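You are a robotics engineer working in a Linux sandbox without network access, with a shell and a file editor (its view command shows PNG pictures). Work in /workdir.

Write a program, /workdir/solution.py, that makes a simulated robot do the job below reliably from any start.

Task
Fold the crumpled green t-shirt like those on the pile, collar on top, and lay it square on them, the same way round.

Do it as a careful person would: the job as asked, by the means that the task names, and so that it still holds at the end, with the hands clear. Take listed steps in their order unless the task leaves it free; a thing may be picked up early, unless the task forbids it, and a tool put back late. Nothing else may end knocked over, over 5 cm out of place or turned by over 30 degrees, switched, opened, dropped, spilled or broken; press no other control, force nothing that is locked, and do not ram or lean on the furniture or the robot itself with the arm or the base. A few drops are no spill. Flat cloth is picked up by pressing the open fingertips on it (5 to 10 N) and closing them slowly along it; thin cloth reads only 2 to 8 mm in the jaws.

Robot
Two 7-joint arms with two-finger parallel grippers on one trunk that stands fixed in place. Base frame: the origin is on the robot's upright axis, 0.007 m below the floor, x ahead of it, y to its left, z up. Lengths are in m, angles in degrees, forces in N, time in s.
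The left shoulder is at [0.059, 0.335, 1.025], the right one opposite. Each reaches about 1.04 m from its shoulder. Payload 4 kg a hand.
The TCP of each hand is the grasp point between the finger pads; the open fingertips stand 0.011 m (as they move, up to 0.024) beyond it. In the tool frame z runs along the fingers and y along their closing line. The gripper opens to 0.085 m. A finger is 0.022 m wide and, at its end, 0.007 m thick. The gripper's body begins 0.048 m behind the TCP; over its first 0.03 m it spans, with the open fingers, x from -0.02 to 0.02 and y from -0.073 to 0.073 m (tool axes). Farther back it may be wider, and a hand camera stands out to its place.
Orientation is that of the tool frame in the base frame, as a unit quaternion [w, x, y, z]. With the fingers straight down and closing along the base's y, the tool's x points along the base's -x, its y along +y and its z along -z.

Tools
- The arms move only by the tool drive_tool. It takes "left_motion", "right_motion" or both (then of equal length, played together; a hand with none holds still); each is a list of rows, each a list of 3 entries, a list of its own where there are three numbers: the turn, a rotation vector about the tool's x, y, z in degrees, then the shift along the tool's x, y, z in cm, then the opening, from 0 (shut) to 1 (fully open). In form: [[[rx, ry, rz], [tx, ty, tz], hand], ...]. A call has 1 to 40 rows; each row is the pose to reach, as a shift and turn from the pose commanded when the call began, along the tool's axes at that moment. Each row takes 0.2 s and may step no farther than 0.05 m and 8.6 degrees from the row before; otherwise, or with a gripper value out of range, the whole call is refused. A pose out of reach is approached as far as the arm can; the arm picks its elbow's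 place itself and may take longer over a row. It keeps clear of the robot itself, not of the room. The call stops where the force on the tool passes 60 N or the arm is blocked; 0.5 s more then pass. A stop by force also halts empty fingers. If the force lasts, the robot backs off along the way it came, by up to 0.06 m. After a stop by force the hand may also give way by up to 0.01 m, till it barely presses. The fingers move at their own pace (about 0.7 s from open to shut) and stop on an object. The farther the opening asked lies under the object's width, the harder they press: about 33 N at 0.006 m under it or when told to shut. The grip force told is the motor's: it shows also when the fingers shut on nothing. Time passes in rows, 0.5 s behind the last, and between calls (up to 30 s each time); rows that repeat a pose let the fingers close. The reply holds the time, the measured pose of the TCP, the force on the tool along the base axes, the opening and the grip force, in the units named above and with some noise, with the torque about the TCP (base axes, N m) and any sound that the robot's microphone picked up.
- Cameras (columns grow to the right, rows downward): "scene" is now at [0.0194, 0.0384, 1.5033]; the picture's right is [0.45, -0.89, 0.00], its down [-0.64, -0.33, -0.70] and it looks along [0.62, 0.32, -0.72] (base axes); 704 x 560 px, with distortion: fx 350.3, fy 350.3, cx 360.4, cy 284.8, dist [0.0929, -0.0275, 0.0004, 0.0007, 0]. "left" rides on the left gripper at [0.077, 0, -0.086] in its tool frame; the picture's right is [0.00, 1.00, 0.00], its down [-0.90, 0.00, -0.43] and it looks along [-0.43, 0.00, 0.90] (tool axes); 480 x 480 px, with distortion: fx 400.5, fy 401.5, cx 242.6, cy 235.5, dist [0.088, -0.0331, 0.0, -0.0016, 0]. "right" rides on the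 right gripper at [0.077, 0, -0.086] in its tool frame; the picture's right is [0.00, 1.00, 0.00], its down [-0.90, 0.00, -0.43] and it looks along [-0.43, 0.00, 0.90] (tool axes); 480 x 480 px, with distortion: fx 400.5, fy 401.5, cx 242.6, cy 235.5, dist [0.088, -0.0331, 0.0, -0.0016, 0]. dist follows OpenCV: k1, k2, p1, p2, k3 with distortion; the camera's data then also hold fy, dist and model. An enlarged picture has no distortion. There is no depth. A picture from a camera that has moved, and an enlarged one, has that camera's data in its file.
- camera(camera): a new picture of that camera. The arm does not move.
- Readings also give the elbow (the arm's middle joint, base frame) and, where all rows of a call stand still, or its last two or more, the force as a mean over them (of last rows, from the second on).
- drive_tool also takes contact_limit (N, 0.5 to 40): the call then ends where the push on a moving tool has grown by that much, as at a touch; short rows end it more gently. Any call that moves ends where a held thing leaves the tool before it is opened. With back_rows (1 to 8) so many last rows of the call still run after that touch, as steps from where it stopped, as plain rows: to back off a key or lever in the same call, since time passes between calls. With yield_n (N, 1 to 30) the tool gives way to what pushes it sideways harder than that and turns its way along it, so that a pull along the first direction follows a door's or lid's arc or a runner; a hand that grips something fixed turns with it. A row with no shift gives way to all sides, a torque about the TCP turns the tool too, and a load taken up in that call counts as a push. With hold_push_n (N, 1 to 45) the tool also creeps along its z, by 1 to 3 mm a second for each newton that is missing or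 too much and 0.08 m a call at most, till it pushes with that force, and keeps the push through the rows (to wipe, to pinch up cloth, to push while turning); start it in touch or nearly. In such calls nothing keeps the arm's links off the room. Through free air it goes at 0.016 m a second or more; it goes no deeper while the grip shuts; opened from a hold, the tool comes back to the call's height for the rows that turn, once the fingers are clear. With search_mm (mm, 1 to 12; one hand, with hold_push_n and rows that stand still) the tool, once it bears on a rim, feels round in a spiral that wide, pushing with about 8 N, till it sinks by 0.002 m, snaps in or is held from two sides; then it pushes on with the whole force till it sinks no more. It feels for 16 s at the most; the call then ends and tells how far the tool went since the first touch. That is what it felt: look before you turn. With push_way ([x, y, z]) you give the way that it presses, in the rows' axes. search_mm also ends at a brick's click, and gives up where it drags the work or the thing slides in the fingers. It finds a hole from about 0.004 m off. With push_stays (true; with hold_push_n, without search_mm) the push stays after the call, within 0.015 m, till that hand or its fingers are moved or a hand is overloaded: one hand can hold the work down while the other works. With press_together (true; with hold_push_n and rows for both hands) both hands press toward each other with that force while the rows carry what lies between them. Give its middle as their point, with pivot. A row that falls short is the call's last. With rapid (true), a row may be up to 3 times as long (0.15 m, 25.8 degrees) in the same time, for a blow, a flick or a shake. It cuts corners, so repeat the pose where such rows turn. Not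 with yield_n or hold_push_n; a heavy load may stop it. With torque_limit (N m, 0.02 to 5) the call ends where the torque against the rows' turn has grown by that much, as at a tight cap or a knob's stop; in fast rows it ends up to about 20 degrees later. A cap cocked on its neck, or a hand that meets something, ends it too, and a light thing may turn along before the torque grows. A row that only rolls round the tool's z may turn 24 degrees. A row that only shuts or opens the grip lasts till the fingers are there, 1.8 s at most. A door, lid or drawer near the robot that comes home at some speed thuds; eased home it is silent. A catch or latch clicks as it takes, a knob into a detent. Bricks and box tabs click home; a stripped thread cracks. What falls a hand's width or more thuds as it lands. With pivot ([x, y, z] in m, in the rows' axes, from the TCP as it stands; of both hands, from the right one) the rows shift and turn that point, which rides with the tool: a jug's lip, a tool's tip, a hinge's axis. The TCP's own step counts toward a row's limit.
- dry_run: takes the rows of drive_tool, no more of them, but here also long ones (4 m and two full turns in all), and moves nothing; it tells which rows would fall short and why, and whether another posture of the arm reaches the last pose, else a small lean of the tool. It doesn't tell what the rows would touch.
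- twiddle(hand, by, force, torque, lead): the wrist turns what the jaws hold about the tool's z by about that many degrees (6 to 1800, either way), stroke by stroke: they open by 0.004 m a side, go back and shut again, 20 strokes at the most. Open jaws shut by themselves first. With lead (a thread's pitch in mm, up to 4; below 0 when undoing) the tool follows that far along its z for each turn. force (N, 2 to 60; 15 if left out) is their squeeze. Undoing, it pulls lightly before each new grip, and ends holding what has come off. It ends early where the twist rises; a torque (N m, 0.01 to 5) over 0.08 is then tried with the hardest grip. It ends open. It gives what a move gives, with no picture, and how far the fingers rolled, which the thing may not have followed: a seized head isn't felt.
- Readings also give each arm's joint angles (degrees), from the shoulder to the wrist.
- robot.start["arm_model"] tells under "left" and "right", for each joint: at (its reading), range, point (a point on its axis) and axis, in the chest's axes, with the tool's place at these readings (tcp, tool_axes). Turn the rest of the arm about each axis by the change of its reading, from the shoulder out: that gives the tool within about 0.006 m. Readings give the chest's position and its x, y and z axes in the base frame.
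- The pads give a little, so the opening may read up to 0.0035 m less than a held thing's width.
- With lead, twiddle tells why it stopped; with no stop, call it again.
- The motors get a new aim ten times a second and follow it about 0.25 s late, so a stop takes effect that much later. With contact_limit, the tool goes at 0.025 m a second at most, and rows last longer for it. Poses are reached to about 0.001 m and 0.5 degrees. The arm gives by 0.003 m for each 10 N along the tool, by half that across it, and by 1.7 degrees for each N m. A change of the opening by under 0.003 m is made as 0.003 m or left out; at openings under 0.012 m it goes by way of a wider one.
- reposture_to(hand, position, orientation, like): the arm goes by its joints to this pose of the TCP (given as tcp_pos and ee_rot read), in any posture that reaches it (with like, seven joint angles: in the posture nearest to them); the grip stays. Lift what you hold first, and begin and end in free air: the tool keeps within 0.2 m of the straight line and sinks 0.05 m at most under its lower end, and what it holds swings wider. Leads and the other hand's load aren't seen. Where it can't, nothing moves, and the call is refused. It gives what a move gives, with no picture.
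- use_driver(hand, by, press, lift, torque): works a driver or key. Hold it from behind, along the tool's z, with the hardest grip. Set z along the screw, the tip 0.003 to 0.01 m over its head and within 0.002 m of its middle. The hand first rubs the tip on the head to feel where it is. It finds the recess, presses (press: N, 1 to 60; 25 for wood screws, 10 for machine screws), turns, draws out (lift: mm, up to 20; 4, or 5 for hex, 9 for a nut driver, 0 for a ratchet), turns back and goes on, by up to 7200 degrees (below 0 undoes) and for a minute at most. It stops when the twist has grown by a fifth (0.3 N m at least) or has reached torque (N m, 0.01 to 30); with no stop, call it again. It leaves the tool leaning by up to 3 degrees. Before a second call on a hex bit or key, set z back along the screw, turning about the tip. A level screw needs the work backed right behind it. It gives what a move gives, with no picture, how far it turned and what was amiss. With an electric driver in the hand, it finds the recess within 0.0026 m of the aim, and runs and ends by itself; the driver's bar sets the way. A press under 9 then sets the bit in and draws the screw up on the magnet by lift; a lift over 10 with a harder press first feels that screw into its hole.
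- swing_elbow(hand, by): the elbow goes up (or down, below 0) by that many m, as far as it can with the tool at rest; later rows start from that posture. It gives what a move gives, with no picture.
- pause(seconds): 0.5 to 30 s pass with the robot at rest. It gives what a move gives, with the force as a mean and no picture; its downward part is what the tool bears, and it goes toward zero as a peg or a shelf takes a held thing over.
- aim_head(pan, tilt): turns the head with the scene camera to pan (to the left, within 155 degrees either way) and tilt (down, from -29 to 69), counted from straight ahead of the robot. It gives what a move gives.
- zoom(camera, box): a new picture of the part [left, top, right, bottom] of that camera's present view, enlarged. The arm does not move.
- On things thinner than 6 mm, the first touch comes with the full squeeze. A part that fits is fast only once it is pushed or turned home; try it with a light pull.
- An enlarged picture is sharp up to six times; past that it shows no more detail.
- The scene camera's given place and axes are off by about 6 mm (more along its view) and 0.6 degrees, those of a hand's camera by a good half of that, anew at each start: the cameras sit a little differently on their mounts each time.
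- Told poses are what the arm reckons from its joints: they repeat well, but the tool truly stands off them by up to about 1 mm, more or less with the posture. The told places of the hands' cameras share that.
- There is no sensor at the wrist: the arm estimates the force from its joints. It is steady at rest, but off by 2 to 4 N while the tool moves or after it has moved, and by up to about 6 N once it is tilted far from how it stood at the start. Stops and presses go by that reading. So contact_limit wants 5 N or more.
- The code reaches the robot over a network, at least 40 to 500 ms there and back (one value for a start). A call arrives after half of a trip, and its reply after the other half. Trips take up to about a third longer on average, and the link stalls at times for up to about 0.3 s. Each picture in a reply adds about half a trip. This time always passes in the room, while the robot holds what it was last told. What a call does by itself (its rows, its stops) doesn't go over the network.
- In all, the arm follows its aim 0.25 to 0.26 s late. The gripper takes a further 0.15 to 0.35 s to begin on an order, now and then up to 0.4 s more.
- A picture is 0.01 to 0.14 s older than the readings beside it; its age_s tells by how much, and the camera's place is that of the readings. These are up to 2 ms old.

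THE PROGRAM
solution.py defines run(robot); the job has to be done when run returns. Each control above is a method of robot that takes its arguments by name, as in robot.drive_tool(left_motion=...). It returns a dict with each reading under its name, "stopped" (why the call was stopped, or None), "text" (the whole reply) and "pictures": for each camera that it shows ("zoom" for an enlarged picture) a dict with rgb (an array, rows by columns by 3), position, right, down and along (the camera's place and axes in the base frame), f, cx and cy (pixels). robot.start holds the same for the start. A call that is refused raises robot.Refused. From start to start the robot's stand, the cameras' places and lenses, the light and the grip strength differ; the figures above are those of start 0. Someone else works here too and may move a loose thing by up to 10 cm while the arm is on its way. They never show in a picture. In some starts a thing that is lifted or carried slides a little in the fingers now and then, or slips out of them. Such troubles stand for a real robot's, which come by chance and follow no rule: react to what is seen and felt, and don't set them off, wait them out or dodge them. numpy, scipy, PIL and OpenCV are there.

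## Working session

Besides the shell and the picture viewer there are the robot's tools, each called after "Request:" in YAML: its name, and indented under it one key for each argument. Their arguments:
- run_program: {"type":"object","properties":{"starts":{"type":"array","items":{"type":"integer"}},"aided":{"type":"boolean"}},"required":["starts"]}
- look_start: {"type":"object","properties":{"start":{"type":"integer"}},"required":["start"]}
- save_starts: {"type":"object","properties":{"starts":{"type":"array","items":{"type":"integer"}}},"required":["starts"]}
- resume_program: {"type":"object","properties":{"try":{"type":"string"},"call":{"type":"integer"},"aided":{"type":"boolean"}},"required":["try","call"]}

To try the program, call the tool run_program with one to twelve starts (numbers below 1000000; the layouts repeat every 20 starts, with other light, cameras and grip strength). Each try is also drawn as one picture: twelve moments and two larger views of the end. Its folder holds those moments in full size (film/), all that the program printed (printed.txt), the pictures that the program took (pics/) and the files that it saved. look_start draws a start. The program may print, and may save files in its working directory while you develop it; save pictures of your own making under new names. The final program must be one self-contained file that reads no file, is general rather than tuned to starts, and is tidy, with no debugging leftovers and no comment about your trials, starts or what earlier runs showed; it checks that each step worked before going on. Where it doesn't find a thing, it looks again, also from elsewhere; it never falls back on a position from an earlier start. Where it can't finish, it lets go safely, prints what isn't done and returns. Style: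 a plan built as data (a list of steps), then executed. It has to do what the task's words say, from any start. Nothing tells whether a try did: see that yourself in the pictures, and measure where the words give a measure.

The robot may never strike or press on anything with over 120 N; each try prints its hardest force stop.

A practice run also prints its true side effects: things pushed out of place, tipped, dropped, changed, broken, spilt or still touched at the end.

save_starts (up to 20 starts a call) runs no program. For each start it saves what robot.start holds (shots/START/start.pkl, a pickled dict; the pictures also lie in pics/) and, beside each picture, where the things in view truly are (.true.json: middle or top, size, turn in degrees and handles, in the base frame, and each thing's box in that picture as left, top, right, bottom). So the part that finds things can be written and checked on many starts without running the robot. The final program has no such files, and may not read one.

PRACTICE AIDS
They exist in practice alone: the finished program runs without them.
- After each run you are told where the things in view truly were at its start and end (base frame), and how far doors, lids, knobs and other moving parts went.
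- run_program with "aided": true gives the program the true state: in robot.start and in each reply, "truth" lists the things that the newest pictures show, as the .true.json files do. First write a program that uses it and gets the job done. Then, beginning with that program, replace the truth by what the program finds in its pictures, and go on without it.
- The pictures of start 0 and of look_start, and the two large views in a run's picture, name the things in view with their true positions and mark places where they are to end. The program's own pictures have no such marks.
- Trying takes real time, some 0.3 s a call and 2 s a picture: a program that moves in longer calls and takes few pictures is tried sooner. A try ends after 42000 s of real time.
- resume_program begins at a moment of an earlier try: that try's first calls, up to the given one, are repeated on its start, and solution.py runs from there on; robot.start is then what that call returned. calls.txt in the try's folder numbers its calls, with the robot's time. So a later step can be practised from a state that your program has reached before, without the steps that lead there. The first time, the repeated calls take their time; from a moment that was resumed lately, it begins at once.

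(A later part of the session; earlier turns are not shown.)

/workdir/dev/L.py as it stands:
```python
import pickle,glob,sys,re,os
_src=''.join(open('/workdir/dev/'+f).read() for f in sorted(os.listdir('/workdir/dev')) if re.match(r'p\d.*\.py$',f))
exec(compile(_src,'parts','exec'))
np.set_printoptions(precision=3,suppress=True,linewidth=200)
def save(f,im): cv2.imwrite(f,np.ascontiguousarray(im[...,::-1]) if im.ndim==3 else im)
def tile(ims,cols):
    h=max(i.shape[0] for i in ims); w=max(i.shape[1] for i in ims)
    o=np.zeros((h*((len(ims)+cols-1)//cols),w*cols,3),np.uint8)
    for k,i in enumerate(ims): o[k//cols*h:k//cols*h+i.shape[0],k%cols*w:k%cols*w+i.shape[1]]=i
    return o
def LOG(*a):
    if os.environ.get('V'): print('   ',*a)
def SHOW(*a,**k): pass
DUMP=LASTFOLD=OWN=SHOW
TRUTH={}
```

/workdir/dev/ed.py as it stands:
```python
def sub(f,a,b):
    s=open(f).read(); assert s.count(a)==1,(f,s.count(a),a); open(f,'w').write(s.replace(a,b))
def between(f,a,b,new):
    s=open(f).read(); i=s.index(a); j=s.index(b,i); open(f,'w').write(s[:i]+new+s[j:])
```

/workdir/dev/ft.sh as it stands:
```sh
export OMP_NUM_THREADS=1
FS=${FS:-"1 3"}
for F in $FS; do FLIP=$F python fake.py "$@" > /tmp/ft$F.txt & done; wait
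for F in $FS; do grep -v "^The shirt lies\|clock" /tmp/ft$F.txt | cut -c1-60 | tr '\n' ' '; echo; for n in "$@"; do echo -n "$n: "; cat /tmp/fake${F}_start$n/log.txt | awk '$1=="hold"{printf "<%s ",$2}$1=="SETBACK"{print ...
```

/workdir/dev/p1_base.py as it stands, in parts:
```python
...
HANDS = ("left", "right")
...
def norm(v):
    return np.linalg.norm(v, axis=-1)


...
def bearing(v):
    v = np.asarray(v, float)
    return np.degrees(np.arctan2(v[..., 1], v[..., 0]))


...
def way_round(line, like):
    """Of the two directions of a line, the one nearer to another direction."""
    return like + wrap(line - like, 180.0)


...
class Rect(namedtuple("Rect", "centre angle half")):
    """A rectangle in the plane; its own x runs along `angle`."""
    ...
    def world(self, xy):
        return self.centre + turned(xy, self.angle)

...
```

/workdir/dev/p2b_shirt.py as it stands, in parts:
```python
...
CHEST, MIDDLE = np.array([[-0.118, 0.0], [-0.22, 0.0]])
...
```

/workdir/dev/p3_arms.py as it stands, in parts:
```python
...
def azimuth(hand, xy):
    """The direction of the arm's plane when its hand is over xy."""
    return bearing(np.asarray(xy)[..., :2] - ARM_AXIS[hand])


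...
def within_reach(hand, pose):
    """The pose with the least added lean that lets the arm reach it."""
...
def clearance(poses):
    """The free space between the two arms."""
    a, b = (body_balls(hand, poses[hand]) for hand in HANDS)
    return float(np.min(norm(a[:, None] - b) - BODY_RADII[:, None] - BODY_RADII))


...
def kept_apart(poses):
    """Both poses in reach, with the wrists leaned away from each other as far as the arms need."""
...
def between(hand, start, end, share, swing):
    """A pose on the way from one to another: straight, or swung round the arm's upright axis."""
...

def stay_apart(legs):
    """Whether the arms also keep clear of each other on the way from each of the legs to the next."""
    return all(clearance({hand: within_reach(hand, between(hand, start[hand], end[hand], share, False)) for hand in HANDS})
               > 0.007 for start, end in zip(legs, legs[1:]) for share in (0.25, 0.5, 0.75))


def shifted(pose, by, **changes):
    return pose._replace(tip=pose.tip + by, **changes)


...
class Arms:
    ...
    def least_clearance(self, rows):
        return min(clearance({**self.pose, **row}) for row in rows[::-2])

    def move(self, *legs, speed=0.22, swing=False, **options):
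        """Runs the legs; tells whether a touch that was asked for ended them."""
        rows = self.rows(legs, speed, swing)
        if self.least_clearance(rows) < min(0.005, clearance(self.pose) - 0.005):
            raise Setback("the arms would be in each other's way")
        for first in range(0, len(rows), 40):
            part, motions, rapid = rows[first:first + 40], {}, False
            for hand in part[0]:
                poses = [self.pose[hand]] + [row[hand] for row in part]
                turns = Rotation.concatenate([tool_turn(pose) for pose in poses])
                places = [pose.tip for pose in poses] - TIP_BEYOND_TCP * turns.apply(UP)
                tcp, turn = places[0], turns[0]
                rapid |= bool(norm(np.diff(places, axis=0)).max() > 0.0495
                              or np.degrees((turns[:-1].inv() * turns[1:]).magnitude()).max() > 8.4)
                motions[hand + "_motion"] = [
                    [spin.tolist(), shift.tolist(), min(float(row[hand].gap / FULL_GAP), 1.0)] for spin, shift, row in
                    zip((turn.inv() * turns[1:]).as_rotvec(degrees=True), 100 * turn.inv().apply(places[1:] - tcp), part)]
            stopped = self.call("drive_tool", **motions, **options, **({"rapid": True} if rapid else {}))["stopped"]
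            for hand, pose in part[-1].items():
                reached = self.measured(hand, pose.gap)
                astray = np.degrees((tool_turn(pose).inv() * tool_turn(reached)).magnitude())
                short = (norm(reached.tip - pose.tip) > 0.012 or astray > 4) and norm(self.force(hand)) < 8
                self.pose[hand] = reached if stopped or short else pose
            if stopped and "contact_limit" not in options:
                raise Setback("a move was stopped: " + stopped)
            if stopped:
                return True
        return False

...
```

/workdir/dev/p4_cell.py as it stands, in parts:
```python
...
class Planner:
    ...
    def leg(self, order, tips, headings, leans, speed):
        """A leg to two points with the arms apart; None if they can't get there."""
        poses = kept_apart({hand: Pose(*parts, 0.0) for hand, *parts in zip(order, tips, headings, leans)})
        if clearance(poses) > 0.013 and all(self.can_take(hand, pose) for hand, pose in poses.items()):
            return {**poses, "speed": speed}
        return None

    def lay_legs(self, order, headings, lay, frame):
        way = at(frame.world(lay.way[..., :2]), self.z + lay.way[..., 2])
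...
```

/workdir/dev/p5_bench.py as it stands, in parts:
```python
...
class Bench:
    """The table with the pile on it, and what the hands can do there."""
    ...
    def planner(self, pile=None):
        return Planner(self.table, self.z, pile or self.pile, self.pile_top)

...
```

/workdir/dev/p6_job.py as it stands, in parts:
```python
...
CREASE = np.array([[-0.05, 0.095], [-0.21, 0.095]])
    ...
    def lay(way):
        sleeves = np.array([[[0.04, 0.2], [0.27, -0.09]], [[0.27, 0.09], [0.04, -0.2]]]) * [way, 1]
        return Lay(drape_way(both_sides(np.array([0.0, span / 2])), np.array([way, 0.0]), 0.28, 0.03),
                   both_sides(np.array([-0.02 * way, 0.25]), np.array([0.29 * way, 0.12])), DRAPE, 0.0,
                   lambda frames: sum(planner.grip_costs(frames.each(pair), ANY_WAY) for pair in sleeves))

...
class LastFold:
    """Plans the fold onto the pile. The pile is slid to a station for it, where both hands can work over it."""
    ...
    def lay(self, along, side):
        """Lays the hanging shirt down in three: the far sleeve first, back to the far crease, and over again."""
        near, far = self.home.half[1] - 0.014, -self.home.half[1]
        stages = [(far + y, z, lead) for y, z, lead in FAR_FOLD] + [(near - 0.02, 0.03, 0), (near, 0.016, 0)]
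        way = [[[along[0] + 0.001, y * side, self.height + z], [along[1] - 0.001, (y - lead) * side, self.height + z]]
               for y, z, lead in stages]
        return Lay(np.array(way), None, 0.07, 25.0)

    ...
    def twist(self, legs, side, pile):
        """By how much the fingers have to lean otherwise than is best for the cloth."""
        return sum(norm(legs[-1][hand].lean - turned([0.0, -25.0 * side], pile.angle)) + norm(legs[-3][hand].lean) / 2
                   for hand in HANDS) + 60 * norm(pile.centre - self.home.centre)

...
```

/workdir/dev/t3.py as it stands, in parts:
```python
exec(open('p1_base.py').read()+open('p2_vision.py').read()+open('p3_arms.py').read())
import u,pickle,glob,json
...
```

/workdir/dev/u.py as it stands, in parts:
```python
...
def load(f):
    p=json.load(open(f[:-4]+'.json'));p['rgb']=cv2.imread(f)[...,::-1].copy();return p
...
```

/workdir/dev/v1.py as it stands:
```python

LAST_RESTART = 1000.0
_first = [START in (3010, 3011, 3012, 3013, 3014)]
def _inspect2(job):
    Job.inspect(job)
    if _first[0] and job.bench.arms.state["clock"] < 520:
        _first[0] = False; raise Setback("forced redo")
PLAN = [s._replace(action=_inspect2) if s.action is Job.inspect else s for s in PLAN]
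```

```bash
cd /workdir/dev; cat fake.py; tail -30 /tmp/fake0_start19/log.txt | cut -c1-250
```

```text
"""A kinematic stand-in for catching plain code errors offline: the cloth is painted where it was meant to go."""
import numpy as np, pickle, glob, cv2, json, os, sys, time
from scipy.spatial.transform import Rotation as R
class Fake:
    class Refused(Exception): pass
    def __init__(s, n):
        s.start = pickle.load(open(f'/workdir/shots/{n}/start.pkl', 'rb')); s.st = {k: v for k, v in s.start.items() if k != 'pictures'}; s.st['text'] = ''
        s.truth = json.load(open(f'/workdir/shots/{n}/pics/000_scene.true.json'))['things']; s.z = s.truth[0]['neck'][2] - .003
        s.paint = None
    def rep(s, **k): return {**s.st, **k}
    def reposture_to(s, hand, position, orientation, like=None):
        s.st[hand + '_tcp_pos'] = position; s.st[hand + '_ee_rot'] = orientation; return s.rep()
    def camera(s, camera): return s.rep(pictures=s.start['pictures'])
    def pause(s, seconds): return s.rep()
    def zoom(s, camera, box): return s.rep(pictures={'zoom': s.paint or s.start['pictures']['scene']})
    def drive_tool(s, rapid=False, contact_limit=None, hold_push_n=None, push_way=None, **k):
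        json.dumps(k); stop = None
        for h in ('left', 'right'):
            if h + '_motion' not in k: continue
            w, x, y, z = s.st[h + '_ee_rot']; R0 = R.from_quat([x, y, z, w]); p0 = np.array(s.st[h + '_tcp_pos']); pr, Rr = p0, R0
            assert 1 <= len(k[h + '_motion']) <= 40
            for r, t, g in k[h + '_motion']:
                p = p0 + R0.apply(t) / 100; Q = R0 * R.from_rotvec(r, degrees=True); f = 3 if rapid else 1
                if np.linalg.norm(p - pr) > .05 * f or np.degrees((Rr.inv() * Q).magnitude()) > 8.6 * f or not 0 <= g <= 1: raise s.Refused('row')
                pr, Rr = p, Q
                if contact_limit and p[2] < s.z + .08: stop = 'touch'; break
            x, y, z, w = Q.as_quat(); s.st[h + '_ee_rot'] = [w, x, y, z]; s.st[h + '_tcp_pos'] = p.tolist(); s.st[h + '_width'] = max(g * .085, .008); n = len(k[h + '_motion'])
        s.st['clock'] += .2 * n + .7
        return s.rep(stopped=stop)
def play(n):
    F = int(os.environ.get("FLIP", 0))
    os.makedirs(f'/tmp/fake{F}_start{n}', exist_ok=True); os.chdir(f'/tmp/fake{F}_start{n}'); os.system('rm -f *')
    g = {}; exec(compile(open('/workdir/solution.py').read(), '/workdir/solution.py', 'exec'), g)
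    f = Fake(int(n)); B = g['Bench']; g['DUMP'] = lambda *a: None; g['MOST_SETBACKS'] = 0
    if 'TUNE' in g: g['TUNE']['way'] = 0
    def survey(b):
        for h in g['HANDS']: b.arms.straighten(h)
        b.z = f.z; b.pile_top = f.z + .041
        b.wide = f.start['pictures']['scene']; f.b = b
        heap = np.array(f.truth[0]['centre'][:2]); k = np.array(f.truth[0]['corners']); a = float(g['bearing'](k[0] - k[2])) - 65.8
        T = f.T = g['Rect'](heap, a, None); pc = T.world([-.018, -.373])
        b.table = g['Rect'](T.world([0.0975, 0.024]), a, np.array([.3125, .631])); b.pile = b.top_shirt = g['Rect'](pc, a + 1.5, np.array([.111, .092]))
        paint(heap + .1 * g['toward'](np.arange(0., 360, 72)))
    def paint(poly, frame=None):
        pic = dict(f.start['pictures']['scene']); k = 3
        pic.update(f=pic['f'] * k, fy=pic['fy'] * k, cx=pic['cx'] * k, cy=pic['cy'] * k); im = np.zeros((560 * k, 704 * k, 3), np.uint8) + np.uint8([180, 130, 80]); v = g['View'](pic)
        fill = lambda p, c, z: cv2.fillPoly(im, [np.int32(8 * v.pixels(g['at'](p, z)))], c, cv2.LINE_AA, shift=3)
        fill(poly, (50, 100, 70), f.z + .004)
        if frame is not None: fill(frame.world(g['Rect'](g['CHEST'], 0., np.array([.022, .052])).corners()), (200, 200, 200), f.z + .01)
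        pic['rgb'] = im; f.paint = pic
    trail, carry, plan = B.trail, B.carry, g['Planner'].carry
    def trail2(b, h, **k):
        start, end = trail(b, h, **k); paint(end + g['turned'](np.array([[0, 0], [.36, -.07], [.47, 0], [.36, .07]]), g['bearing'](start - end))); return start, end
    def plan2(*a):
        t = time.time(); r = plan(*a); g['LOG']('plan time %.2f' % (time.time() - t)); return r
    def carry2(b, s, p, *a):
        carry(b, s, p, *a); fr = p.frame; L = p.legs
        g['LOG']('   at %.0f' % g['wrap'](fr.angle - f.T.angle), 'L', *[f.T.local(L[i]['left'].tip) for i in (0, 7, -1)], 'R', *[f.T.local(L[i]['right'].tip) for i in (0, 7, -1)])
        if p.lay.cover is None: return
        if len(p.lay.cover) == 4 and p.lay.cover[0, 1] == .25:
            ends = [L[-1][h].tip[:2] for h in g['HANDS']][::1 if F % 2 else -1]; tr = g['unit'](L[-3]['left'].tip[:2] - L[-1]['left'].tip[:2])
            for flip in (1, g['MIRROR']):
                P = np.vstack([g['PATTERN'][-5:], g['PATTERN'][:8]]) * flip
                Q = g['turned'](P - (P[0] + P[-1]) / 2, g['bearing'](ends[0] - ends[1]) - g['bearing'](P[0] - P[-1]))
                if Q.mean(0) @ tr > 0:
                    f.n = getattr(f, 'n', 0) + 1; right_way = F < 2 or f.n > 1
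                    o = np.mean(ends, 0) - .02 * tr; an = g['bearing'](ends[0] - ends[1]) - g['bearing'](P[0] - P[-1])
                    away = tr @ g['turned'](L[-1]['left'].tip[:2] - L[-1]['right'].tip[:2], -90.) > 0
                    paint(Q + o, g['Rect'](o - g['turned']((P[0] + P[-1]) / 2, an), an, None) if away == right_way else None)
        elif p.lay.speed == .12:
            H = np.array([[-.02, .01], [0, .054], [-.02, .086], [-.02, .157], [-.066, .157], [-.123, .248], [-.204, .189], [-.197, .153], [-.222, .153]])
            paint(fr.world(np.vstack([H, H[::-1] * [1, -1]])), fr)
        else: paint(fr.world(g['PATTERN']), fr)
    def find_pile(b, near, load=0): b.pile = b.top_shirt = b.pile._replace(centre=near); g['LOG']('pile at', f.T.local(near))
    B.survey, B.trail, B.carry, B.find_pile, g['Planner'].carry = survey, trail2, carry2, find_pile, plan2
    class Scan:
        def __init__(s, views, stack, z):
            s.views, s.stack = views, stack; s.inner, s.outer = (g['Grid'](stack._replace(half=stack.half + m), .001) for m in (-.02, .07))
            f.scans = getattr(f, 'scans', 0) + 1
            s.heights = z + (f.scans > 1) * (.03 + .02 * np.exp(-g['norm'](stack.local(s.inner.points()) - [-.08, -.06]) / .08))
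        def chest(s, h): return s.stack
        def reach(s, *a): return .09
    g['Scan'] = Scan
    g['run'](f); print(n, 'clock %.0f' % f.st['clock'])
if __name__ == '__main__':
    for n in sys.argv[1:]: play(n)
      r [ 0.941 -0.124  0.778] hd 13 ln 35 w 0.0080 F [0.0, 0.0, 0.0] g 0.0 j [0, 22, -42, 84, 15, 79, 138]
#62 t=131 drive_tool rows 7 real 0 sim 2.1  
      r [ 0.941 -0.124  0.809] hd 13 ln 35 w 0.0250 F [0.0, 0.0, 0.0] g 0.0 j [0, 22, -42, 84, 15, 79, 138]
#63 t=135 drive_tool rows 13 real 0 sim 3.3 {'rapid': True} 
      r [ 0.248 -0.683  1.03 ] hd -62 ln 0 w 0.0500 F [0.0, 0.0, 0.0] g 0.0 j [0, 22, -42, 84, 15, 79, 138]
pile at [-0.055 -0.174]
push left lean 26 aside 0 roll 0 gap 0.09 touch 0.0821 stroke 0.081 of 0.203
#64 t=138 drive_tool rows 15 real 0 sim 3.7 {'rapid': True} 
      l [ 0.685 -0.026  0.762] hd -84 ln 26 w 0.0850 F [0.0, 0.0, 0.0] g 0.1 j [-39, 35, -78, 89, 34, 84, 139]
#65 t=142 drive_tool rows 14 real 0 sim 3.5  
      l [ 0.706 -0.105  0.742] hd -84 ln 26 w 0.0850 F [0.0, 0.0, 0.0] g 0.1 j [-39, 35, -78, 89, 34, 84, 139]
#66 t=145 drive_tool rows 15 real 0 sim 3.7 {'rapid': True} 
      l [0.248 0.683 1.03 ] hd 62 ln 0 w 0.0500 F [0.0, 0.0, 0.0] g 0.1 j [-39, 35, -78, 89, 34, 84, 139]
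pile at [-0.04  -0.254]
push right lean 32 aside 30 roll 90 gap 0.00 touch 0.0693 stroke 0.070 of 0.121
#67 t=149 drive_tool rows 13 real 0 sim 3.3 {'rapid': True} 
      r [ 0.712 -0.097  0.774] hd 36 ln 32 w 0.0080 F [0.0, 0.0, 0.0] g 0.0 j [0, 22, -42, 84, 15, 79, 138]
#68 t=152 drive_tool rows 13 real 0 sim 3.3  
      r [ 0.729 -0.165  0.754] hd 36 ln 32 w 0.0080 F [0.0, 0.0, 0.0] g 0.0 j [0, 22, -42, 84, 15, 79, 138]
#69 t=155 drive_tool rows 12 real 0 sim 3.1 {'rapid': True} 
      r [ 0.248 -0.683  1.03 ] hd -62 ln 0 w 0.0500 F [0.0, 0.0, 0.0] g 0.0 j [0, 22, -42, 84, 15, 79, 138]
pile at [-0.027 -0.323]
push right lean 20 aside 0 roll -180 gap 0.09 touch 0.0571 stroke 0.051 of 0.051
#70 t=159 drive_tool rows 16 real 0 sim 3.9 {'rapid': True} 
      r [ 0.723 -0.171  0.761] hd 96 ln 20 w 0.0850 F [0.0, 0.0, 0.0] g 0.0 j [0, 22, -42, 84, 15, 79, 138]
#71 t=162 drive_tool rows 12 real 0 sim 3.1  
      r [ 0.737 -0.22   0.741] hd 96 ln 20 w 0.0850 F [0.0, 0.0, 0.0] g 0.0 j [0, 22, -42, 84, 15, 79, 138]
#72 t=166 drive_tool rows 15 real 0 sim 3.7 {'rapid': True} 
      r [ 0.248 -0.683  1.03 ] hd -62 ln 0 w 0.0500 F [0.0, 0.0, 0.0] g 0.0 j [0, 22, -42, 84, 15, 79, 138]
pile at [-0.018 -0.373]
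```

```bash
cd /workdir/dev; grep -B45 "^SETBACK" /tmp/fake0_start19/log.txt | cut -c1-200 | sed 's/F \[.*//'
```

```text
last fold cost 135 grip 102 swing 22 tilt 25 side 1 ('left', 'right') askew [0, 24] leans [ 6.  0. 47. 21.] [ 35. -37.  11.  21.] [  5. -28.  28. -18.]
#39 t=79 drive_tool rows 11 real 0 sim 2.9 {'rapid': True} 
      r [ 0.757 -0.299  0.811] hd 3 ln 0 w 0.0080 
#40 t=80 drive_tool rows 3 real 0 sim 1.3  
      r [ 0.757 -0.299  0.791] hd 3 ln 0 w 0.0080 
#41 t=82 drive_tool rows 6 real 0 sim 1.9 {'hold_push_n': 6.5, 'push_way': [-3.851859888774472e-34, -1.2246467991473532e-16, 1.0]} 
      r [ 0.757 -0.299  0.791] hd 3 ln 0 w 0.0080 
#42 t=88 drive_tool rows 26 real 0 sim 5.9 {'hold_push_n': 15.0, 'push_way': [-3.851859888774472e-34, -1.2246467991473532e-16, 1.0]} 
      r [ 0.705 -0.103  0.791] hd 3 ln 0 w 0.0080 
#43 t=89 drive_tool rows 2 real 0 sim 1.1  
      r [ 0.705 -0.103  0.821] hd 3 ln 0 w 0.0250 
#44 t=92 drive_tool rows 11 real 0 sim 2.9 {'rapid': True} 
      r [ 0.248 -0.683  1.03 ] hd -62 ln 0 w 0.0500 
pile at [-0.055 -0.174]
STEP measure the pile from above 92.19999999999999
#45 t=95 drive_tool rows 9 real 0 sim 2.5 {'rapid': True} 
      r [ 0.691 -0.229  1.113] hd 15 ln 15 w 0.0850 
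#46 t=96 drive_tool rows 3 real 0 sim 1.3  
      r [ 0.691 -0.229  1.113] hd 15 ln 15 w 0.0850 
#47 t=96 camera rows 0 real 0 sim 0.0  
#48 t=97 drive_tool rows 4 real 0 sim 1.5  
      r [ 0.673 -0.162  1.113] hd 15 ln 15 w 0.0850 
#49 t=97 camera rows 0 real 0 sim 0.0  
#50 t=99 drive_tool rows 4 real 0 sim 1.5  
      r [ 0.654 -0.094  1.113] hd 15 ln 15 w 0.0850 
#51 t=99 camera rows 0 real 0 sim 0.0  
#52 t=102 drive_tool rows 10 real 0 sim 2.7 {'rapid': True} 
      r [ 0.248 -0.683  1.03 ] hd -62 ln 0 w 0.0500 
STEP fold the sides under and lay it on the pile 101.69999999999999
#53 t=102 zoom rows 0 real 0 sim 0.0  
half: slope 0.2 top 0.000 fold [-0.222 -0.222 -0.222 -0.223 -0.223 -0.222 -0.222 -0.222 -0.222] hem {1: -0.019544413529936605, -1: -0.018840262391871143} width -0.24467810564314416 0.24598090892649244
last fold cost 135 grip 102 swing 22 tilt 25 side 1 ('left', 'right') askew [0, 24] leans [ 6. -0. 47. 21.] [ 35. -37.  11.  21.] [  5. -28.  28. -18.]
#54 t=108 drive_tool rows 27 real 0 sim 6.1 {'rapid': True} 
      l [0.796 0.298 0.774] hd -16 ln 6 w 0.0400 
      r [0.644 0.342 0.782] hd 8 ln 51 w 0.0400 
#55 t=109 drive_tool rows 3 real 0 sim 1.3  
      l [0.796 0.298 0.752] hd -16 ln 6 w 0.0400 
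      r [0.644 0.342 0.76 ] hd 8 ln 51 w 0.0400 
#56 t=110 drive_tool rows 3 real 0 sim 1.3 {'hold_push_n': 6.5} 
      l [0.796 0.298 0.752] hd -16 ln 6 w 0.0080 
      r [0.644 0.342 0.76 ] hd 8 ln 51 w 0.0080 
#57 t=116 drive_tool rows 26 real 0 sim 5.9  
      l [ 0.776 -0.075  1.129] hd 6 ln 40 w 0.0080 
      r [ 0.616 -0.092  1.129] hd 30 ln 29 w 0.0080 
#58 t=116 zoom rows 0 real 0 sim 0.0  
SETBACK the arms would be in each other's way
```

```bash
cd /workdir/dev; cat t17.py | head -30; cat > t29.py <<'E'
from L import *
import L, json
def stand(n):
    T = json.load(open(f'/workdir/shots/{n}/pics/000_scene.true.json'))['things']; b = Bench.__new__(Bench)
    b.z = T[0]['neck'][2] - .003; b.pile_top = b.z + .041
    heap = np.array(T[0]['centre'][:2]); k = np.array(T[0]['corners']); a = float(bearing(k[0] - k[2])) - 65.8
    F = Rect(heap, a, None); b.table = Rect(F.world([0.0975, 0.024]), a, np.array([.3125, .631])); b.pile = Rect(F.world([-.018, -.373]), a + 1.5, np.array([.111, .092]))
    return b
if __name__ == "__main__":
  for n in sys.argv[1:]:
    b = stand(n); last = LastFold(b, b.pile); print("stand", n)
    for side, order in product((1, -1), (HANDS, HANDS[::-1])):
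        row = []
        for pile in last.stations:
            headings = [way_round(pile.angle, azimuth(hand, pile.centre)) for hand in order]
            legs = b.planner(pile).lay_legs(order, headings, last.lay(CREASE[:, 0] - CHEST[0], side), pile)
            if not legs: row.append("    -    "); continue
            c = [[clearance({h: within_reach(h, between(h, s[h], e[h], t, False)) for h in HANDS}) for t in np.linspace(0, 1, 17)] for s, e in zip(legs, legs[1:])]
            c = np.array(c); row.append("%3d/%3d@%d" % (1000 * c[:, 4:13:4].min(), 1000 * c.min(), c.min(1).argmin()))
        print(" ", side, order[0][0], " ".join(row))
E
python t29.py 19 0 1 7 15 16 27
```

```text
from L import *
import json
def stand(n):
    tr=json.load(open(f'/workdir/shots/{n}/pics/000_scene.true.json'))['things'][0]; k=np.array(tr['corners']); a=float(bearing(k[0]-k[2]))-65.8; T=Rect(np.array(tr['centre'][:2]),a,None)
    return T,Planner(Rect(T.world([.0975,.024]),a,np.array([.3125,.631])),tr['neck'][2]-.003,Rect(T.world([-.018,-.373]),a+1.5,np.array([.111,.092])))
if __name__=='__main__':
  for n in sys.argv[1:]:
    T,P=stand(n); l=P.lane(.54); print(n,*[(h[0],T.local(l[h]).round(2).tolist(),int(lean_needed(h,l[h],P.z)),int(lean_needed(h,l[OTHER[h]],P.z+.6))) for h in HANDS])
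stand 19
  1 l     -         -         -      28/ 28@5  31/ 30@1  28/ 28@1  20/ 20@5  17/ 16@5  18/ 18@5  32/ 31@5
  1 r     -         -         -         -         -      29/ 29@1  29/ 29@0  30/ 29@1  29/ 29@5     -    
  -1 l     -         -      27/ 27@5  29/ 28@6  29/ 28@5  29/ 28@1  23/ 23@3  18/ 18@5  20/ 20@5  22/ 22@5
  -1 r  32/ 29@4  31/ 31@3  30/ 28@2  32/ 31@1  28/ 28@4  30/ 29@2  29/ 28@0  33/ 31@2  27/ 27@5     -    
stand 0
  1 l     -         -      28/ 28@5  21/ 20@5  14/ 14@5  16/ 16@5  27/ 27@5  27/ 27@5  34/ 32@2  37/ 37@0
  1 r     -         -         -         -         -      26/ 26@0     -         -         -         -    
  -1 l     -      31/ 30@2  34/ 33@1  26/ 26@5  25/ 25@5  16/ 15@5  22/ 21@5  33/ 29@6  30/ 28@3  27/ 27@5
  -1 r     -         -         -         -         -         -         -     -65/-65@3 -58/-58@2     -    
stand 1
  1 l     -         -         -         -         -         -         -         -      30/ 30@5  29/ 28@0
  1 r     -         -         -         -         -         -      39/ 39@6  33/ 33@3  36/ 35@1  30/ 30@0
  -1 l     -         -         -         -         -         -         -      29/ 29@0  24/ 23@5  22/ 22@5
  -1 r     -         -         -         -         -      36/ 32@5  29/ 28@3  31/ 30@3  33/ 31@1  34/ 34@2
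stand 7
  1 l     -         -         -         -         -      23/ 21@5  14/ 14@5  16/ 16@5  17/ 15@5  15/ 14@5
  1 r     -         -         -         -         -         -         -         -         -         -    
  -1 l     -         -         -         -      30/ 30@3  24/ 24@5   9/  9@5   8/  8@5  13/ 13@5  19/ 19@5
  -1 r     -         -         -         -         -         -         -         -         -         -    
stand 15
  1 l     -         -         -         -         -      28/ 27@5  25/ 25@5  31/ 29@6  28/ 28@5  27/ 27@5
  1 r     -         -      30/ 30@0     -         -         -      29/ 28@1  27/ 27@3  28/ 28@5  31/ 31@5
  -1 l     -         -         -         -         -      28/ 28@1  31/ 31@5  29/ 28@5  29/ 28@1  28/ 28@5
  -1 r     -         -      28/ 28@3  30/ 30@0  29/ 28@0  29/ 28@0  28/ 28@4  29/ 29@1  30/ 28@0  29/ 28@2
stand 16
  1 l     -         -         -      19/ 19@5  13/ 12@5  14/ 13@5  13/ 13@5  18/ 18@5  23/ 22@5  31/ 31@4
  1 r     -         -         -         -         -         -         -         -     -52/-58@1 -77/-77@5
  -1 l     -         -      32/ 31@5  24/ 23@5  15/ 15@5  13/ 13@5  16/ 16@5  22/ 22@5  18/ 18@5  27/ 27@6
  -1 r     -         -         -         -         -         -         -         -         -         -    
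stand 27
  1 l  22/ 21@5  14/ 14@5  16/ 16@5  21/ 21@5  20/ 20@5  27/ 27@5  28/ 28@5  33/ 32@5  35/ 33@6  31/ 28@1
  1 r     -         -         -         -         -         -     -73/-73@5 -76/-83@3     -      29/ 29@5
  -1 l  23/ 23@5  14/ 14@5  21/ 21@5  16/ 16@5  24/ 24@5  24/ 23@5  32/ 32@6  37/ 36@4  28/ 28@4  32/ 30@1
  -1 r     -         -         -         -         -         -      17/ 15@0  30/ 30@0  28/ 28@2  27/ 27@5
```

```bash
cd /workdir/dev; cat > /tmp/e.py <<'E'
import sys; sys.path.insert(0, "/workdir/dev")
from ed import *
f = "p3_arms.py"
between(f, "def stay_apart(legs):", "def shifted", '''def part_way(start, end, share):
    return {hand: within_reach(hand, between(hand, start[hand], end[hand], share, False)) for hand in HANDS}


def eased(legs):
    """The legs, with one more put in wherever the arms would come close on the way from one to the next."""
    more = legs[:1]
    for start, end in zip(legs, legs[1:]):
        middle = part_way(start, end, 0.5)
        more += [{**end, **kept_apart(middle)}, end] if clearance(middle) < 0.016 else [end]
    return more


def stay_apart(legs):
    """Whether the arms also keep clear of each other on the way from each of the legs to the next."""
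    return all(clearance(part_way(start, end, share)) > 0.007
               for start, end in zip(legs, legs[1:]) for share in (0.2, 0.4, 0.6, 0.8))


''')
sub(f, "if self.least_clearance(rows) < min(0.005, clearance(self.pose) - 0.005):", "if self.least_clearance(rows) < min(0.002, clearance(self.pose) - 0.005):")
sub("p4_cell.py", '''                return None
        return legs
''', '''                return None
        return eased(legs)
''')
sub("p6_job.py", "norm(legs[-3][hand].lean) / 2", "norm(legs[-4][hand].lean) / 2")
E
python /tmp/e.py; sh b.sh v1.py; FS="0 3" sh ft.sh 19 7 16 27 15 2>&1 | tail -30
```

```text
inspect [-0. -0. -0. -0.] [0. 0.] 0 0.042 inspect [-0. -0. -0. -0.] [0. 0.] 0 0.042 inspect [-0. -0. -0. -0.] [0. 0.] 0 0.042 inspect [-0. -0. -0. -0.] [0. 0.] 0 0.042 inspect [-0. -0. -0. -0.] [0. 0.] 0 0.042 
19: #0 c89 sk8 g0 T0 t0 @4 | <top #0 c172 sk8 g21 T40 t0 @4 | #0 c234 sk-32 g77 T25 t5 @-36 | @2 | LF c127 g60 sw38 T25 s-1 -0.273] push 0 lean short 0.101 
7: #0 c107 sk8 g0 T0 t0 @-32 | <top #0 c134 sk-16 g24 T40 t1 @-56 | #0 c208 sk40 g32 T25 t3 @-0 | @2 | LF c101 g35 sw1 T25 s1 -0.124] push 0 lean short 0.253 push 0 lean short 0.147 push 0 lean short 0.077 
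16: #0 c123 sk8 g0 T0 t0 @-32 | <top #0 c147 sk-16 g27 T40 t1 @-56 | #0 c213 sk40 g35 T25 t4 @-0 | @2 | LF c96 g34 sw2 T25 s1 -0.224] push 0 lean short 0.152 push 0 lean short 0.057 
27: #0 c113 sk8 g0 T0 t0 @-32 | <top #0 c134 sk-16 g24 T40 t1 @-56 | #0 c207 sk40 g32 T25 t5 @-0 | @2 | LF c85 g34 sw2 T25 s1 -0.373] 
15: #0 c147 sk0 g0 T0 t0 @-4 | <top #0 c318 sk0 g42 T0 t0 @-4 | #8 c409 sk-8 g165 T25 t4 @-12 | @2 | LF c152 g71 sw14 T25 s-1 -0.124] push 0 lean short 0.253 push 0 lean short 0.183 push 0 lean short 0.113 push 0 lean short 0.043 
inspect [-0. -0. -0. -0.] [0. 0.] 0 0.042 inspect [-0. -0. -0. -0.] [0. 0.] 0 0.042 inspect [-0. -0. -0. -0.] [0. 0.] 0 0.042 inspect [-0. -0. -0. -0.] [0. 0.] 0 0.042 inspect [-0. -0. -0. -0.] [0. 0.] 0 0.042 
19: #0 c89 sk8 g0 T0 t0 @4 | <top t2 <side #0 c220 sk0 g36 T0 t0 @69 | #0 c253 sk-16 g92 T25 t4 @-20 | @2 | LF c135 g62 sw22 T25 s-1 -0.174] push 0 lean short 0.203 push 0 lean short 0.121 push 0 lean short 0.051 
7: #0 c107 sk8 g0 T0 t0 @-32 | <top t1 <side t1 #0 c106 sk8 g0 T0 t0 @-32 | <top #0 c113 sk-16 g6 T40 t0 @-56 | #0 c208 sk40 g32 T25 t3 @-0 | @2 | LF c101 g35 sw1 T25 s1 -0.124] push 0 lean short 0.253 push 0 lean short 0.147 push 0 lean short 0.077 
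16: #0 c123 sk8 g0 T0 t0 @-32 | <top t1 <side t1 #0 c122 sk8 g0 T0 t0 @-32 | <top #0 c126 sk-16 g9 T40 t0 @-56 | #0 c213 sk40 g35 T25 t4 @-0 | @2 | LF c96 g34 sw2 T25 s1 -0.224] push 0 lean short 0.152 push 0 lean short 0.057 
27: #0 c113 sk8 g0 T0 t0 @-32 | <top t2 <side t1 #0 c113 sk8 g0 T0 t0 @-32 | <top #0 c119 sk-16 g12 T40 t0 @-56 | #0 c207 sk40 g32 T25 t5 @-0 | @2 | LF c85 g34 sw2 T25 s1 -0.373] 
15: #0 c147 sk0 g0 T0 t0 @-4 | <top t2 <side t0 #0 c145 sk0 g0 T0 t0 @-4 | <top #0 c318 sk0 g42 T0 t0 @-4 | #8 c409 sk-8 g165 T25 t4 @-12 | @2 | LF c152 g71 sw14 T25 s-1 -0.124] push 0 lean short 0.253 push 0 lean short 0.183 push 0 lean short 0.113 push 0 lean short 0.043 
```

Request:
run_program:
  starts: [3000,3010,3011,3012,3013,3014,3007,3008,3015,3016,3017,3019]
  aided: true

```text
start 3000: the program ran to its end; ended at 444 s after 162 calls; force stops 0; side effects: none; picture: runs/019_start3000/film.png
truly, at the start (base frame, m): green t-shirt middle [0.744, 0.08, 0.761], its own corners (two of the hem, then the upper outer ends) [[0.709, 0.09, 0.733], [0.716, 0.148, 0.733], [0.699, 0.11, 0.754], [0.778, 0.081, 0.733]], the middle of its top edge [0.775, 0.145, 0.734], 21% lying open; folded green t-shirt middle [0.742, -0.294, 0.762], turned -86.0 degrees
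truly, at the end (base frame, m): green t-shirt middle [0.744, -0.307, 0.784], its own corners (two of the hem, then the upper outer ends) [[0.837, -0.307, 0.774], [0.8, -0.324, 0.781], [0.741, -0.27, 0.782], [0.794, -0.338, 0.774]], the middle of its top edge [0.856, -0.311, 0.771], 28% lying open; pepper packet middle [0.15, -0.683, 0.787], turned 1.0 degrees; salt packet middle [0.145, -0.68, 0.783], turned 5.0 degrees; pepper packet middle [0.144, -0.688, 0.779], turned 5.0 degrees; salt packet middle [0.151, -0.687, 0.775], turned 4.0 degrees; packet caddy middle [0.146, -0.684, 0.781], turned 3.0 degrees; salt packet middle [0.143, -0.687, 0.767], turned -2.0 degrees
inspect [ 0.016  0.    -0.     0.014] [ 0.02  -0.008] -1 0.026
The shirt lies folded on the pile.

start 3010: the program ran to its end; ended at 574 s after 216 calls; force stops 0; side effects: none; picture: runs/019_start3010/film.png
truly, at the start (base frame, m): green t-shirt middle [0.69, -0.316, 0.77], its own corners (two of the hem, then the upper outer ends) [[0.656, -0.303, 0.742], [0.668, -0.246, 0.742], [0.647, -0.282, 0.764], [0.724, -0.318, 0.742]], the middle of its top edge [0.726, -0.254, 0.743], 21% lying open
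truly, at the end (base frame, m): green t-shirt middle [0.638, -0.692, 0.793], its own corners (two of the hem, then the upper outer ends) [[0.727, -0.685, 0.784], [0.728, -0.722, 0.785], [0.654, -0.654, 0.792], [0.672, -0.733, 0.783]], the middle of its top edge [0.752, -0.706, 0.784], 30% lying open
inspect [0.005 0.    0.003 0.   ] [-0.006 -0.002] 3 0.032
Trying again, since forced redo.
Trying again, since the chest does not lie smooth on top.
inspect [ 0.009  0.008 -0.     0.   ] [0.007 0.003] -1 0.030
The shirt lies folded on the pile.

start 3011: the program ran to its end; ended at 577 s after 194 calls; force stops 0; side effects: none; picture: runs/019_start3011/film.png
truly, at the start (base frame, m): green t-shirt middle [0.681, -0.318, 0.765], its own corners (two of the hem, then the upper outer ends) [[0.647, -0.305, 0.736], [0.658, -0.247, 0.737], [0.638, -0.284, 0.758], [0.715, -0.319, 0.736]], the middle of its top edge [0.717, -0.255, 0.737], 21% lying open; folded green t-shirt middle [0.649, -0.69, 0.766], turned -91.0 degrees; folded green t-shirt middle [0.66, -0.698, 0.745], turned -93.0 degrees
truly, at the end (base frame, m): green t-shirt middle [0.643, -0.695, 0.789], its own corners (two of the hem, then the upper outer ends) [[0.757, -0.651, 0.778], [0.739, -0.73, 0.778], [0.696, -0.662, 0.777], [0.648, -0.735, 0.786]], the middle of its top edge [0.746, -0.689, 0.784], 28% lying open
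inspect [ 0.004 -0.     0.003  0.   ] [-0.004 -0.003] 8 0.028
Trying again, since forced redo.
inspect [ 0.015  0.008 -0.     0.   ] [0.002 0.004] 8 0.034
The shirt lies folded on the pile.

start 3012: the program ran to its end; ended at 711 s after 265 calls; force stops 0; side effects: ts pile was pushed out of place; picture: runs/019_start3012/film.png
truly, at the start (base frame, m): green t-shirt middle [0.673, 0.373, 0.769], its own corners (two of the hem, then the upper outer ends) [[0.642, 0.354, 0.74], [0.603, 0.398, 0.741], [0.62, 0.36, 0.762], [0.695, 0.4, 0.741]], the middle of its top edge [0.645, 0.44, 0.742], 21% lying open
truly, at the end (base frame, m): green t-shirt middle [0.824, 0.189, 0.793], its own corners (two of the hem, then the upper outer ends) [[0.852, 0.281, 0.782], [0.9, 0.255, 0.783], [0.815, 0.246, 0.782], [0.87, 0.182, 0.79]], the middle of its top edge [0.889, 0.277, 0.783], 27% lying open; juice bottle middle [-0.019, 0.859, 0.787], turned -39.0 degrees
Trying again, since the fingers get too little cloth.
inspect [ 0.011 -0.    -0.     0.01 ] [ 0.004 -0.004] 3 0.028
Trying again, since the pile cannot be made out.
Trying again, since the pile cannot be made out.
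Trying again, since the pile cannot be made out.
Trying again, since the pile cannot be made out.
Trying again, since the pile cannot be made out.
Trying again, since the pile cannot be made out.
Trying again, since the pile cannot be made out.
Trying again, since the pile cannot be made out.
Trying again, since the pile cannot be made out.
Trying again, since the pile cannot be made out.
Trying again, since the pile cannot be made out.
Trying again, since the pile cannot be made out.
Trying again, since the pile cannot be made out.
Stopped, since the pile cannot be made out. Not done: push the pile back to its place.

start 3013: the program ran to its end; ended at 664 s after 262 calls; force stops 0; side effects: none; picture: runs/019_start3013/film.png
truly, at the start (base frame, m): green t-shirt middle [0.707, -0.26, 0.772], its own corners (two of the hem, then the upper outer ends) [[0.671, -0.251, 0.743], [0.678, -0.192, 0.744], [0.661, -0.23, 0.765], [0.741, -0.259, 0.744]], the middle of its top edge [0.737, -0.195, 0.745], 21% lying open; folded green t-shirt middle [0.707, -0.634, 0.773], turned -86.0 degrees
truly, at the end (base frame, m): green t-shirt middle [0.701, -0.637, 0.795], its own corners (two of the hem, then the upper outer ends) [[0.806, -0.618, 0.785], [0.762, -0.667, 0.792], [0.702, -0.603, 0.793], [0.742, -0.677, 0.785]], the middle of its top edge [0.816, -0.637, 0.785], 29% lying open; egg rest middle [0.526, 0.645, 0.747], turned -87.0 degrees
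Trying again, since the chest does not lie smooth on top.
Trying again, since the chest does not lie smooth on top.
Trying again, since the chest does not lie smooth on top.
Trying again, since the chest does not lie smooth on top.
inspect [ 0.018  0.005 -0.     0.   ] [0.018 0.003] 0 0.028
The shirt lies folded on the pile.

start 3014: the program ran to its end; ended at 661 s after 231 calls; force stops 0; side effects: none; picture: runs/019_start3014/film.png
truly, at the start (base frame, m): green t-shirt middle [0.707, -0.069, 0.78], its own corners (two of the hem, then the upper outer ends) [[0.672, -0.058, 0.751], [0.681, 0.001, 0.751], [0.663, -0.037, 0.773], [0.742, -0.068, 0.751]], the middle of its top edge [0.74, -0.005, 0.752], 21% lying open; folded green t-shirt middle [0.692, -0.442, 0.781], turned -88.0 degrees; folded green t-shirt middle [0.702, -0.45, 0.76], turned -91.0 degrees
truly, at the end (base frame, m): green t-shirt middle [0.677, -0.451, 0.804], its own corners (two of the hem, then the upper outer ends) [[0.781, -0.448, 0.793], [0.777, -0.47, 0.794], [0.696, -0.397, 0.801], [0.689, -0.489, 0.792]], the middle of its top edge [0.787, -0.447, 0.8], 27% lying open; pepper packet middle [0.085, -0.809, 0.805], turned -1.0 degrees; salt packet middle [0.08, -0.806, 0.802], turned 3.0 degrees; salt packet middle [0.086, -0.813, 0.794], turned 2.0 degrees; packet caddy middle [0.081, -0.81, 0.8], turned 0.0 degrees
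Trying again, since the fold across the waist is not straight or not in the middle.
inspect [0.007 0.    0.001 0.   ] [-0.  0.] 2 0.032
The shirt lies folded on the pile.

start 3007: the program ran to its end; ended at 1050 s after 395 calls; force stops 1, the hardest at 60 N; side effects: none; picture: runs/019_start3007/film.png
truly, at the start (base frame, m): green t-shirt middle [0.871, -0.019, 0.775], its own corners (two of the hem, then the upper outer ends) [[0.837, -0.004, 0.747], [0.852, 0.053, 0.747], [0.83, 0.017, 0.768], [0.905, -0.021, 0.747]], the middle of its top edge [0.91, 0.042, 0.748], 21% lying open; folded green t-shirt middle [0.821, -0.389, 0.776], turned -94.0 degrees
truly, at the end (base frame, m): green t-shirt middle [0.954, -0.048, 0.757], its own corners (two of the hem, then the upper outer ends) [[0.987, -0.269, 0.751], [0.789, -0.043, 0.755], [0.995, 0.223, 0.753], [0.958, -0.259, 0.752]], the middle of its top edge [0.882, -0.01, 0.751], 42% lying open; pepper packet middle [0.184, -0.699, 0.801], turned -6.0 degrees; salt packet middle [0.179, -0.695, 0.797], turned -2.0 degrees; pepper packet middle [0.177, -0.703, 0.793], turned -2.0 degrees; packet caddy middle [0.179, -0.699, 0.795], turned -5.0 degrees; salt packet middle [0.184, -0.703, 0.789], turned -4.0 degrees; salt packet middle [0.176, -0.701, 0.781], turned -9.0 degrees
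inspect [ 0.015 -0.    -0.     0.022] [ 0.026 -0.005] 3 0.032
Trying again, since the shirt does not lie square on the pile.
Trying again, since a move was stopped: stopped in row 16 (left hand): the force on the tool passed its limit at 60 N (the readings are from after the stop); the commanded pose is now the measured one.
Stopped, since dev time cap. Not done: spread the shirt face up; fold its lower half under; slide the pile to where both hands reach; measure the pile from above; fold the sides under and lay it on the pile; smooth it down; have it lie neat and square on the pile; push the pile back to its place.

start 3008: the program ran to its end; ended at 516 s after 173 calls; force stops 0; side effects: none; picture: runs/019_start3008/film.png
truly, at the start (base frame, m): green t-shirt middle [0.738, 0.023, 0.765], its own corners (two of the hem, then the upper outer ends) [[0.702, 0.031, 0.736], [0.706, 0.09, 0.737], [0.691, 0.05, 0.758], [0.773, 0.027, 0.737]], the middle of its top edge [0.765, 0.09, 0.738], 21% lying open
truly, at the end (base frame, m): green t-shirt middle [0.75, -0.362, 0.789], its own corners (two of the hem, then the upper outer ends) [[0.848, -0.332, 0.778], [0.839, -0.377, 0.778], [0.771, -0.321, 0.777], [0.794, -0.394, 0.787]], the middle of its top edge [0.859, -0.354, 0.781], 28% lying open; pepper packet middle [0.192, -0.775, 0.791], turned 4.0 degrees; salt packet middle [0.186, -0.772, 0.787], turned 9.0 degrees; pepper packet middle [0.186, -0.78, 0.783], turned 9.0 degrees; packet caddy middle [0.188, -0.776, 0.785], turned 6.0 degrees; salt packet middle [0.193, -0.779, 0.779], turned 7.0 degrees
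Trying again, since the fold across the waist is not straight or not in the middle.
inspect [0.004 0.003 0.003 0.   ] [ 0.002 -0.002] -2 0.034
The shirt lies folded on the pile.

start 3015: the program ran to its end; ended at 502 s after 165 calls; force stops 0; side effects: none; picture: runs/019_start3015/film.png
truly, at the start (base frame, m): green t-shirt middle [0.688, 0.32, 0.779], its own corners (two of the hem, then the upper outer ends) [[0.656, 0.301, 0.751], [0.619, 0.346, 0.751], [0.635, 0.307, 0.773], [0.71, 0.346, 0.751]], the middle of its top edge [0.662, 0.387, 0.752], 21% lying open
truly, at the end (base frame, m): green t-shirt middle [0.95, 0.048, 0.803], its own corners (two of the hem, then the upper outer ends) [[1.002, 0.145, 0.796], [1.037, 0.103, 0.793], [0.96, 0.088, 0.792], [0.985, 0.021, 0.801]], the middle of its top edge [1.006, 0.134, 0.801], 28% lying open; juice bottle middle [0.01, 0.826, 0.798], turned -41.0 degrees
Trying again, since the fold across the waist is not straight or not in the middle.
inspect [ 0.008  0.006 -0.     0.01 ] [0.001 0.006] 0 0.032
The shirt lies folded on the pile.

start 3016: the program ran to its end; ended at 342 s after 132 calls; force stops 0; side effects: none; picture: runs/019_start3016/film.png
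truly, at the start (base frame, m): green t-shirt middle [0.706, -0.347, 0.772], its own corners (two of the hem, then the upper outer ends) [[0.672, -0.332, 0.743], [0.686, -0.275, 0.744], [0.665, -0.311, 0.765], [0.74, -0.349, 0.743]], the middle of its top edge [0.745, -0.286, 0.744], 21% lying open
truly, at the end (base frame, m): green t-shirt middle [0.634, -0.718, 0.796], its own corners (two of the hem, then the upper outer ends) [[0.715, -0.728, 0.785], [0.702, -0.783, 0.791], [0.664, -0.677, 0.796], [0.655, -0.758, 0.784]], the middle of its top edge [0.748, -0.722, 0.785], 28% lying open
Trying again, since the fold across the waist is not straight or not in the middle.
inspect [ 0.007 -0.     0.008  0.   ] [ 0.009 -0.003] 3 0.032
The shirt lies folded on the pile.

start 3017: the program ran to its end; ended at 286 s after 117 calls; force stops 0; side effects: none; picture: runs/019_start3017/film.png
truly, at the start (base frame, m): green t-shirt middle [0.675, 0.345, 0.774], its own corners (two of the hem, then the upper outer ends) [[0.643, 0.326, 0.746], [0.605, 0.37, 0.746], [0.622, 0.332, 0.767], [0.696, 0.372, 0.746]], the middle of its top edge [0.647, 0.412, 0.747], 21% lying open
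truly, at the end (base frame, m): green t-shirt middle [0.946, 0.073, 0.799], its own corners (two of the hem, then the upper outer ends) [[0.996, 0.164, 0.792], [1.016, 0.137, 0.787], [0.925, 0.103, 0.787], [0.99, 0.065, 0.801]], the middle of its top edge [1.019, 0.152, 0.794], 27% lying open; juice bottle middle [-0.013, 0.837, 0.792], turned -40.0 degrees
inspect [0.    0.    0.004 0.005] [-0.004 -0.001] 0 0.034
The shirt lies folded on the pile.

start 3019: the program ran to its end; ended at 1000 s after 360 calls; force stops 0; side effects: none; picture: runs/019_start3019/film.png
truly, at the start (base frame, m): green t-shirt middle [0.812, -0.018, 0.764], its own corners (two of the hem, then the upper outer ends) [[0.777, -0.01, 0.736], [0.782, 0.049, 0.736], [0.766, 0.01, 0.757], [0.847, -0.016, 0.736]], the middle of its top edge [0.841, 0.048, 0.737], 21% lying open; folded green t-shirt middle [0.823, -0.392, 0.766], turned -84.0 degrees
truly, at the end (base frame, m): green t-shirt middle [0.825, -0.4, 0.787], its own corners (two of the hem, then the upper outer ends) [[0.902, -0.379, 0.778], [0.909, -0.424, 0.779], [0.859, -0.364, 0.777], [0.867, -0.445, 0.788]], the middle of its top edge [0.938, -0.37, 0.775], 29% lying open; pepper packet middle [0.243, -0.8, 0.79], turned 3.0 degrees; salt packet middle [0.238, -0.797, 0.786], turned 7.0 degrees; pepper packet middle [0.237, -0.805, 0.782], turned 7.0 degrees; packet caddy middle [0.239, -0.801, 0.784], turned 4.0 degrees; croissant middle [0.39, -0.975, 0.788]
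Trying again, since the fold across the waist is not straight or not in the middle.
inspect [ 0.017  0.    -0.     0.014] [ 0.026 -0.009] -1 0.030
Trying again, since the shirt does not lie square on the pile.
inspect [ 0.019  0.004 -0.     0.011] [0.019 0.008] 3 0.034
The shirt lies folded on the pile.
```

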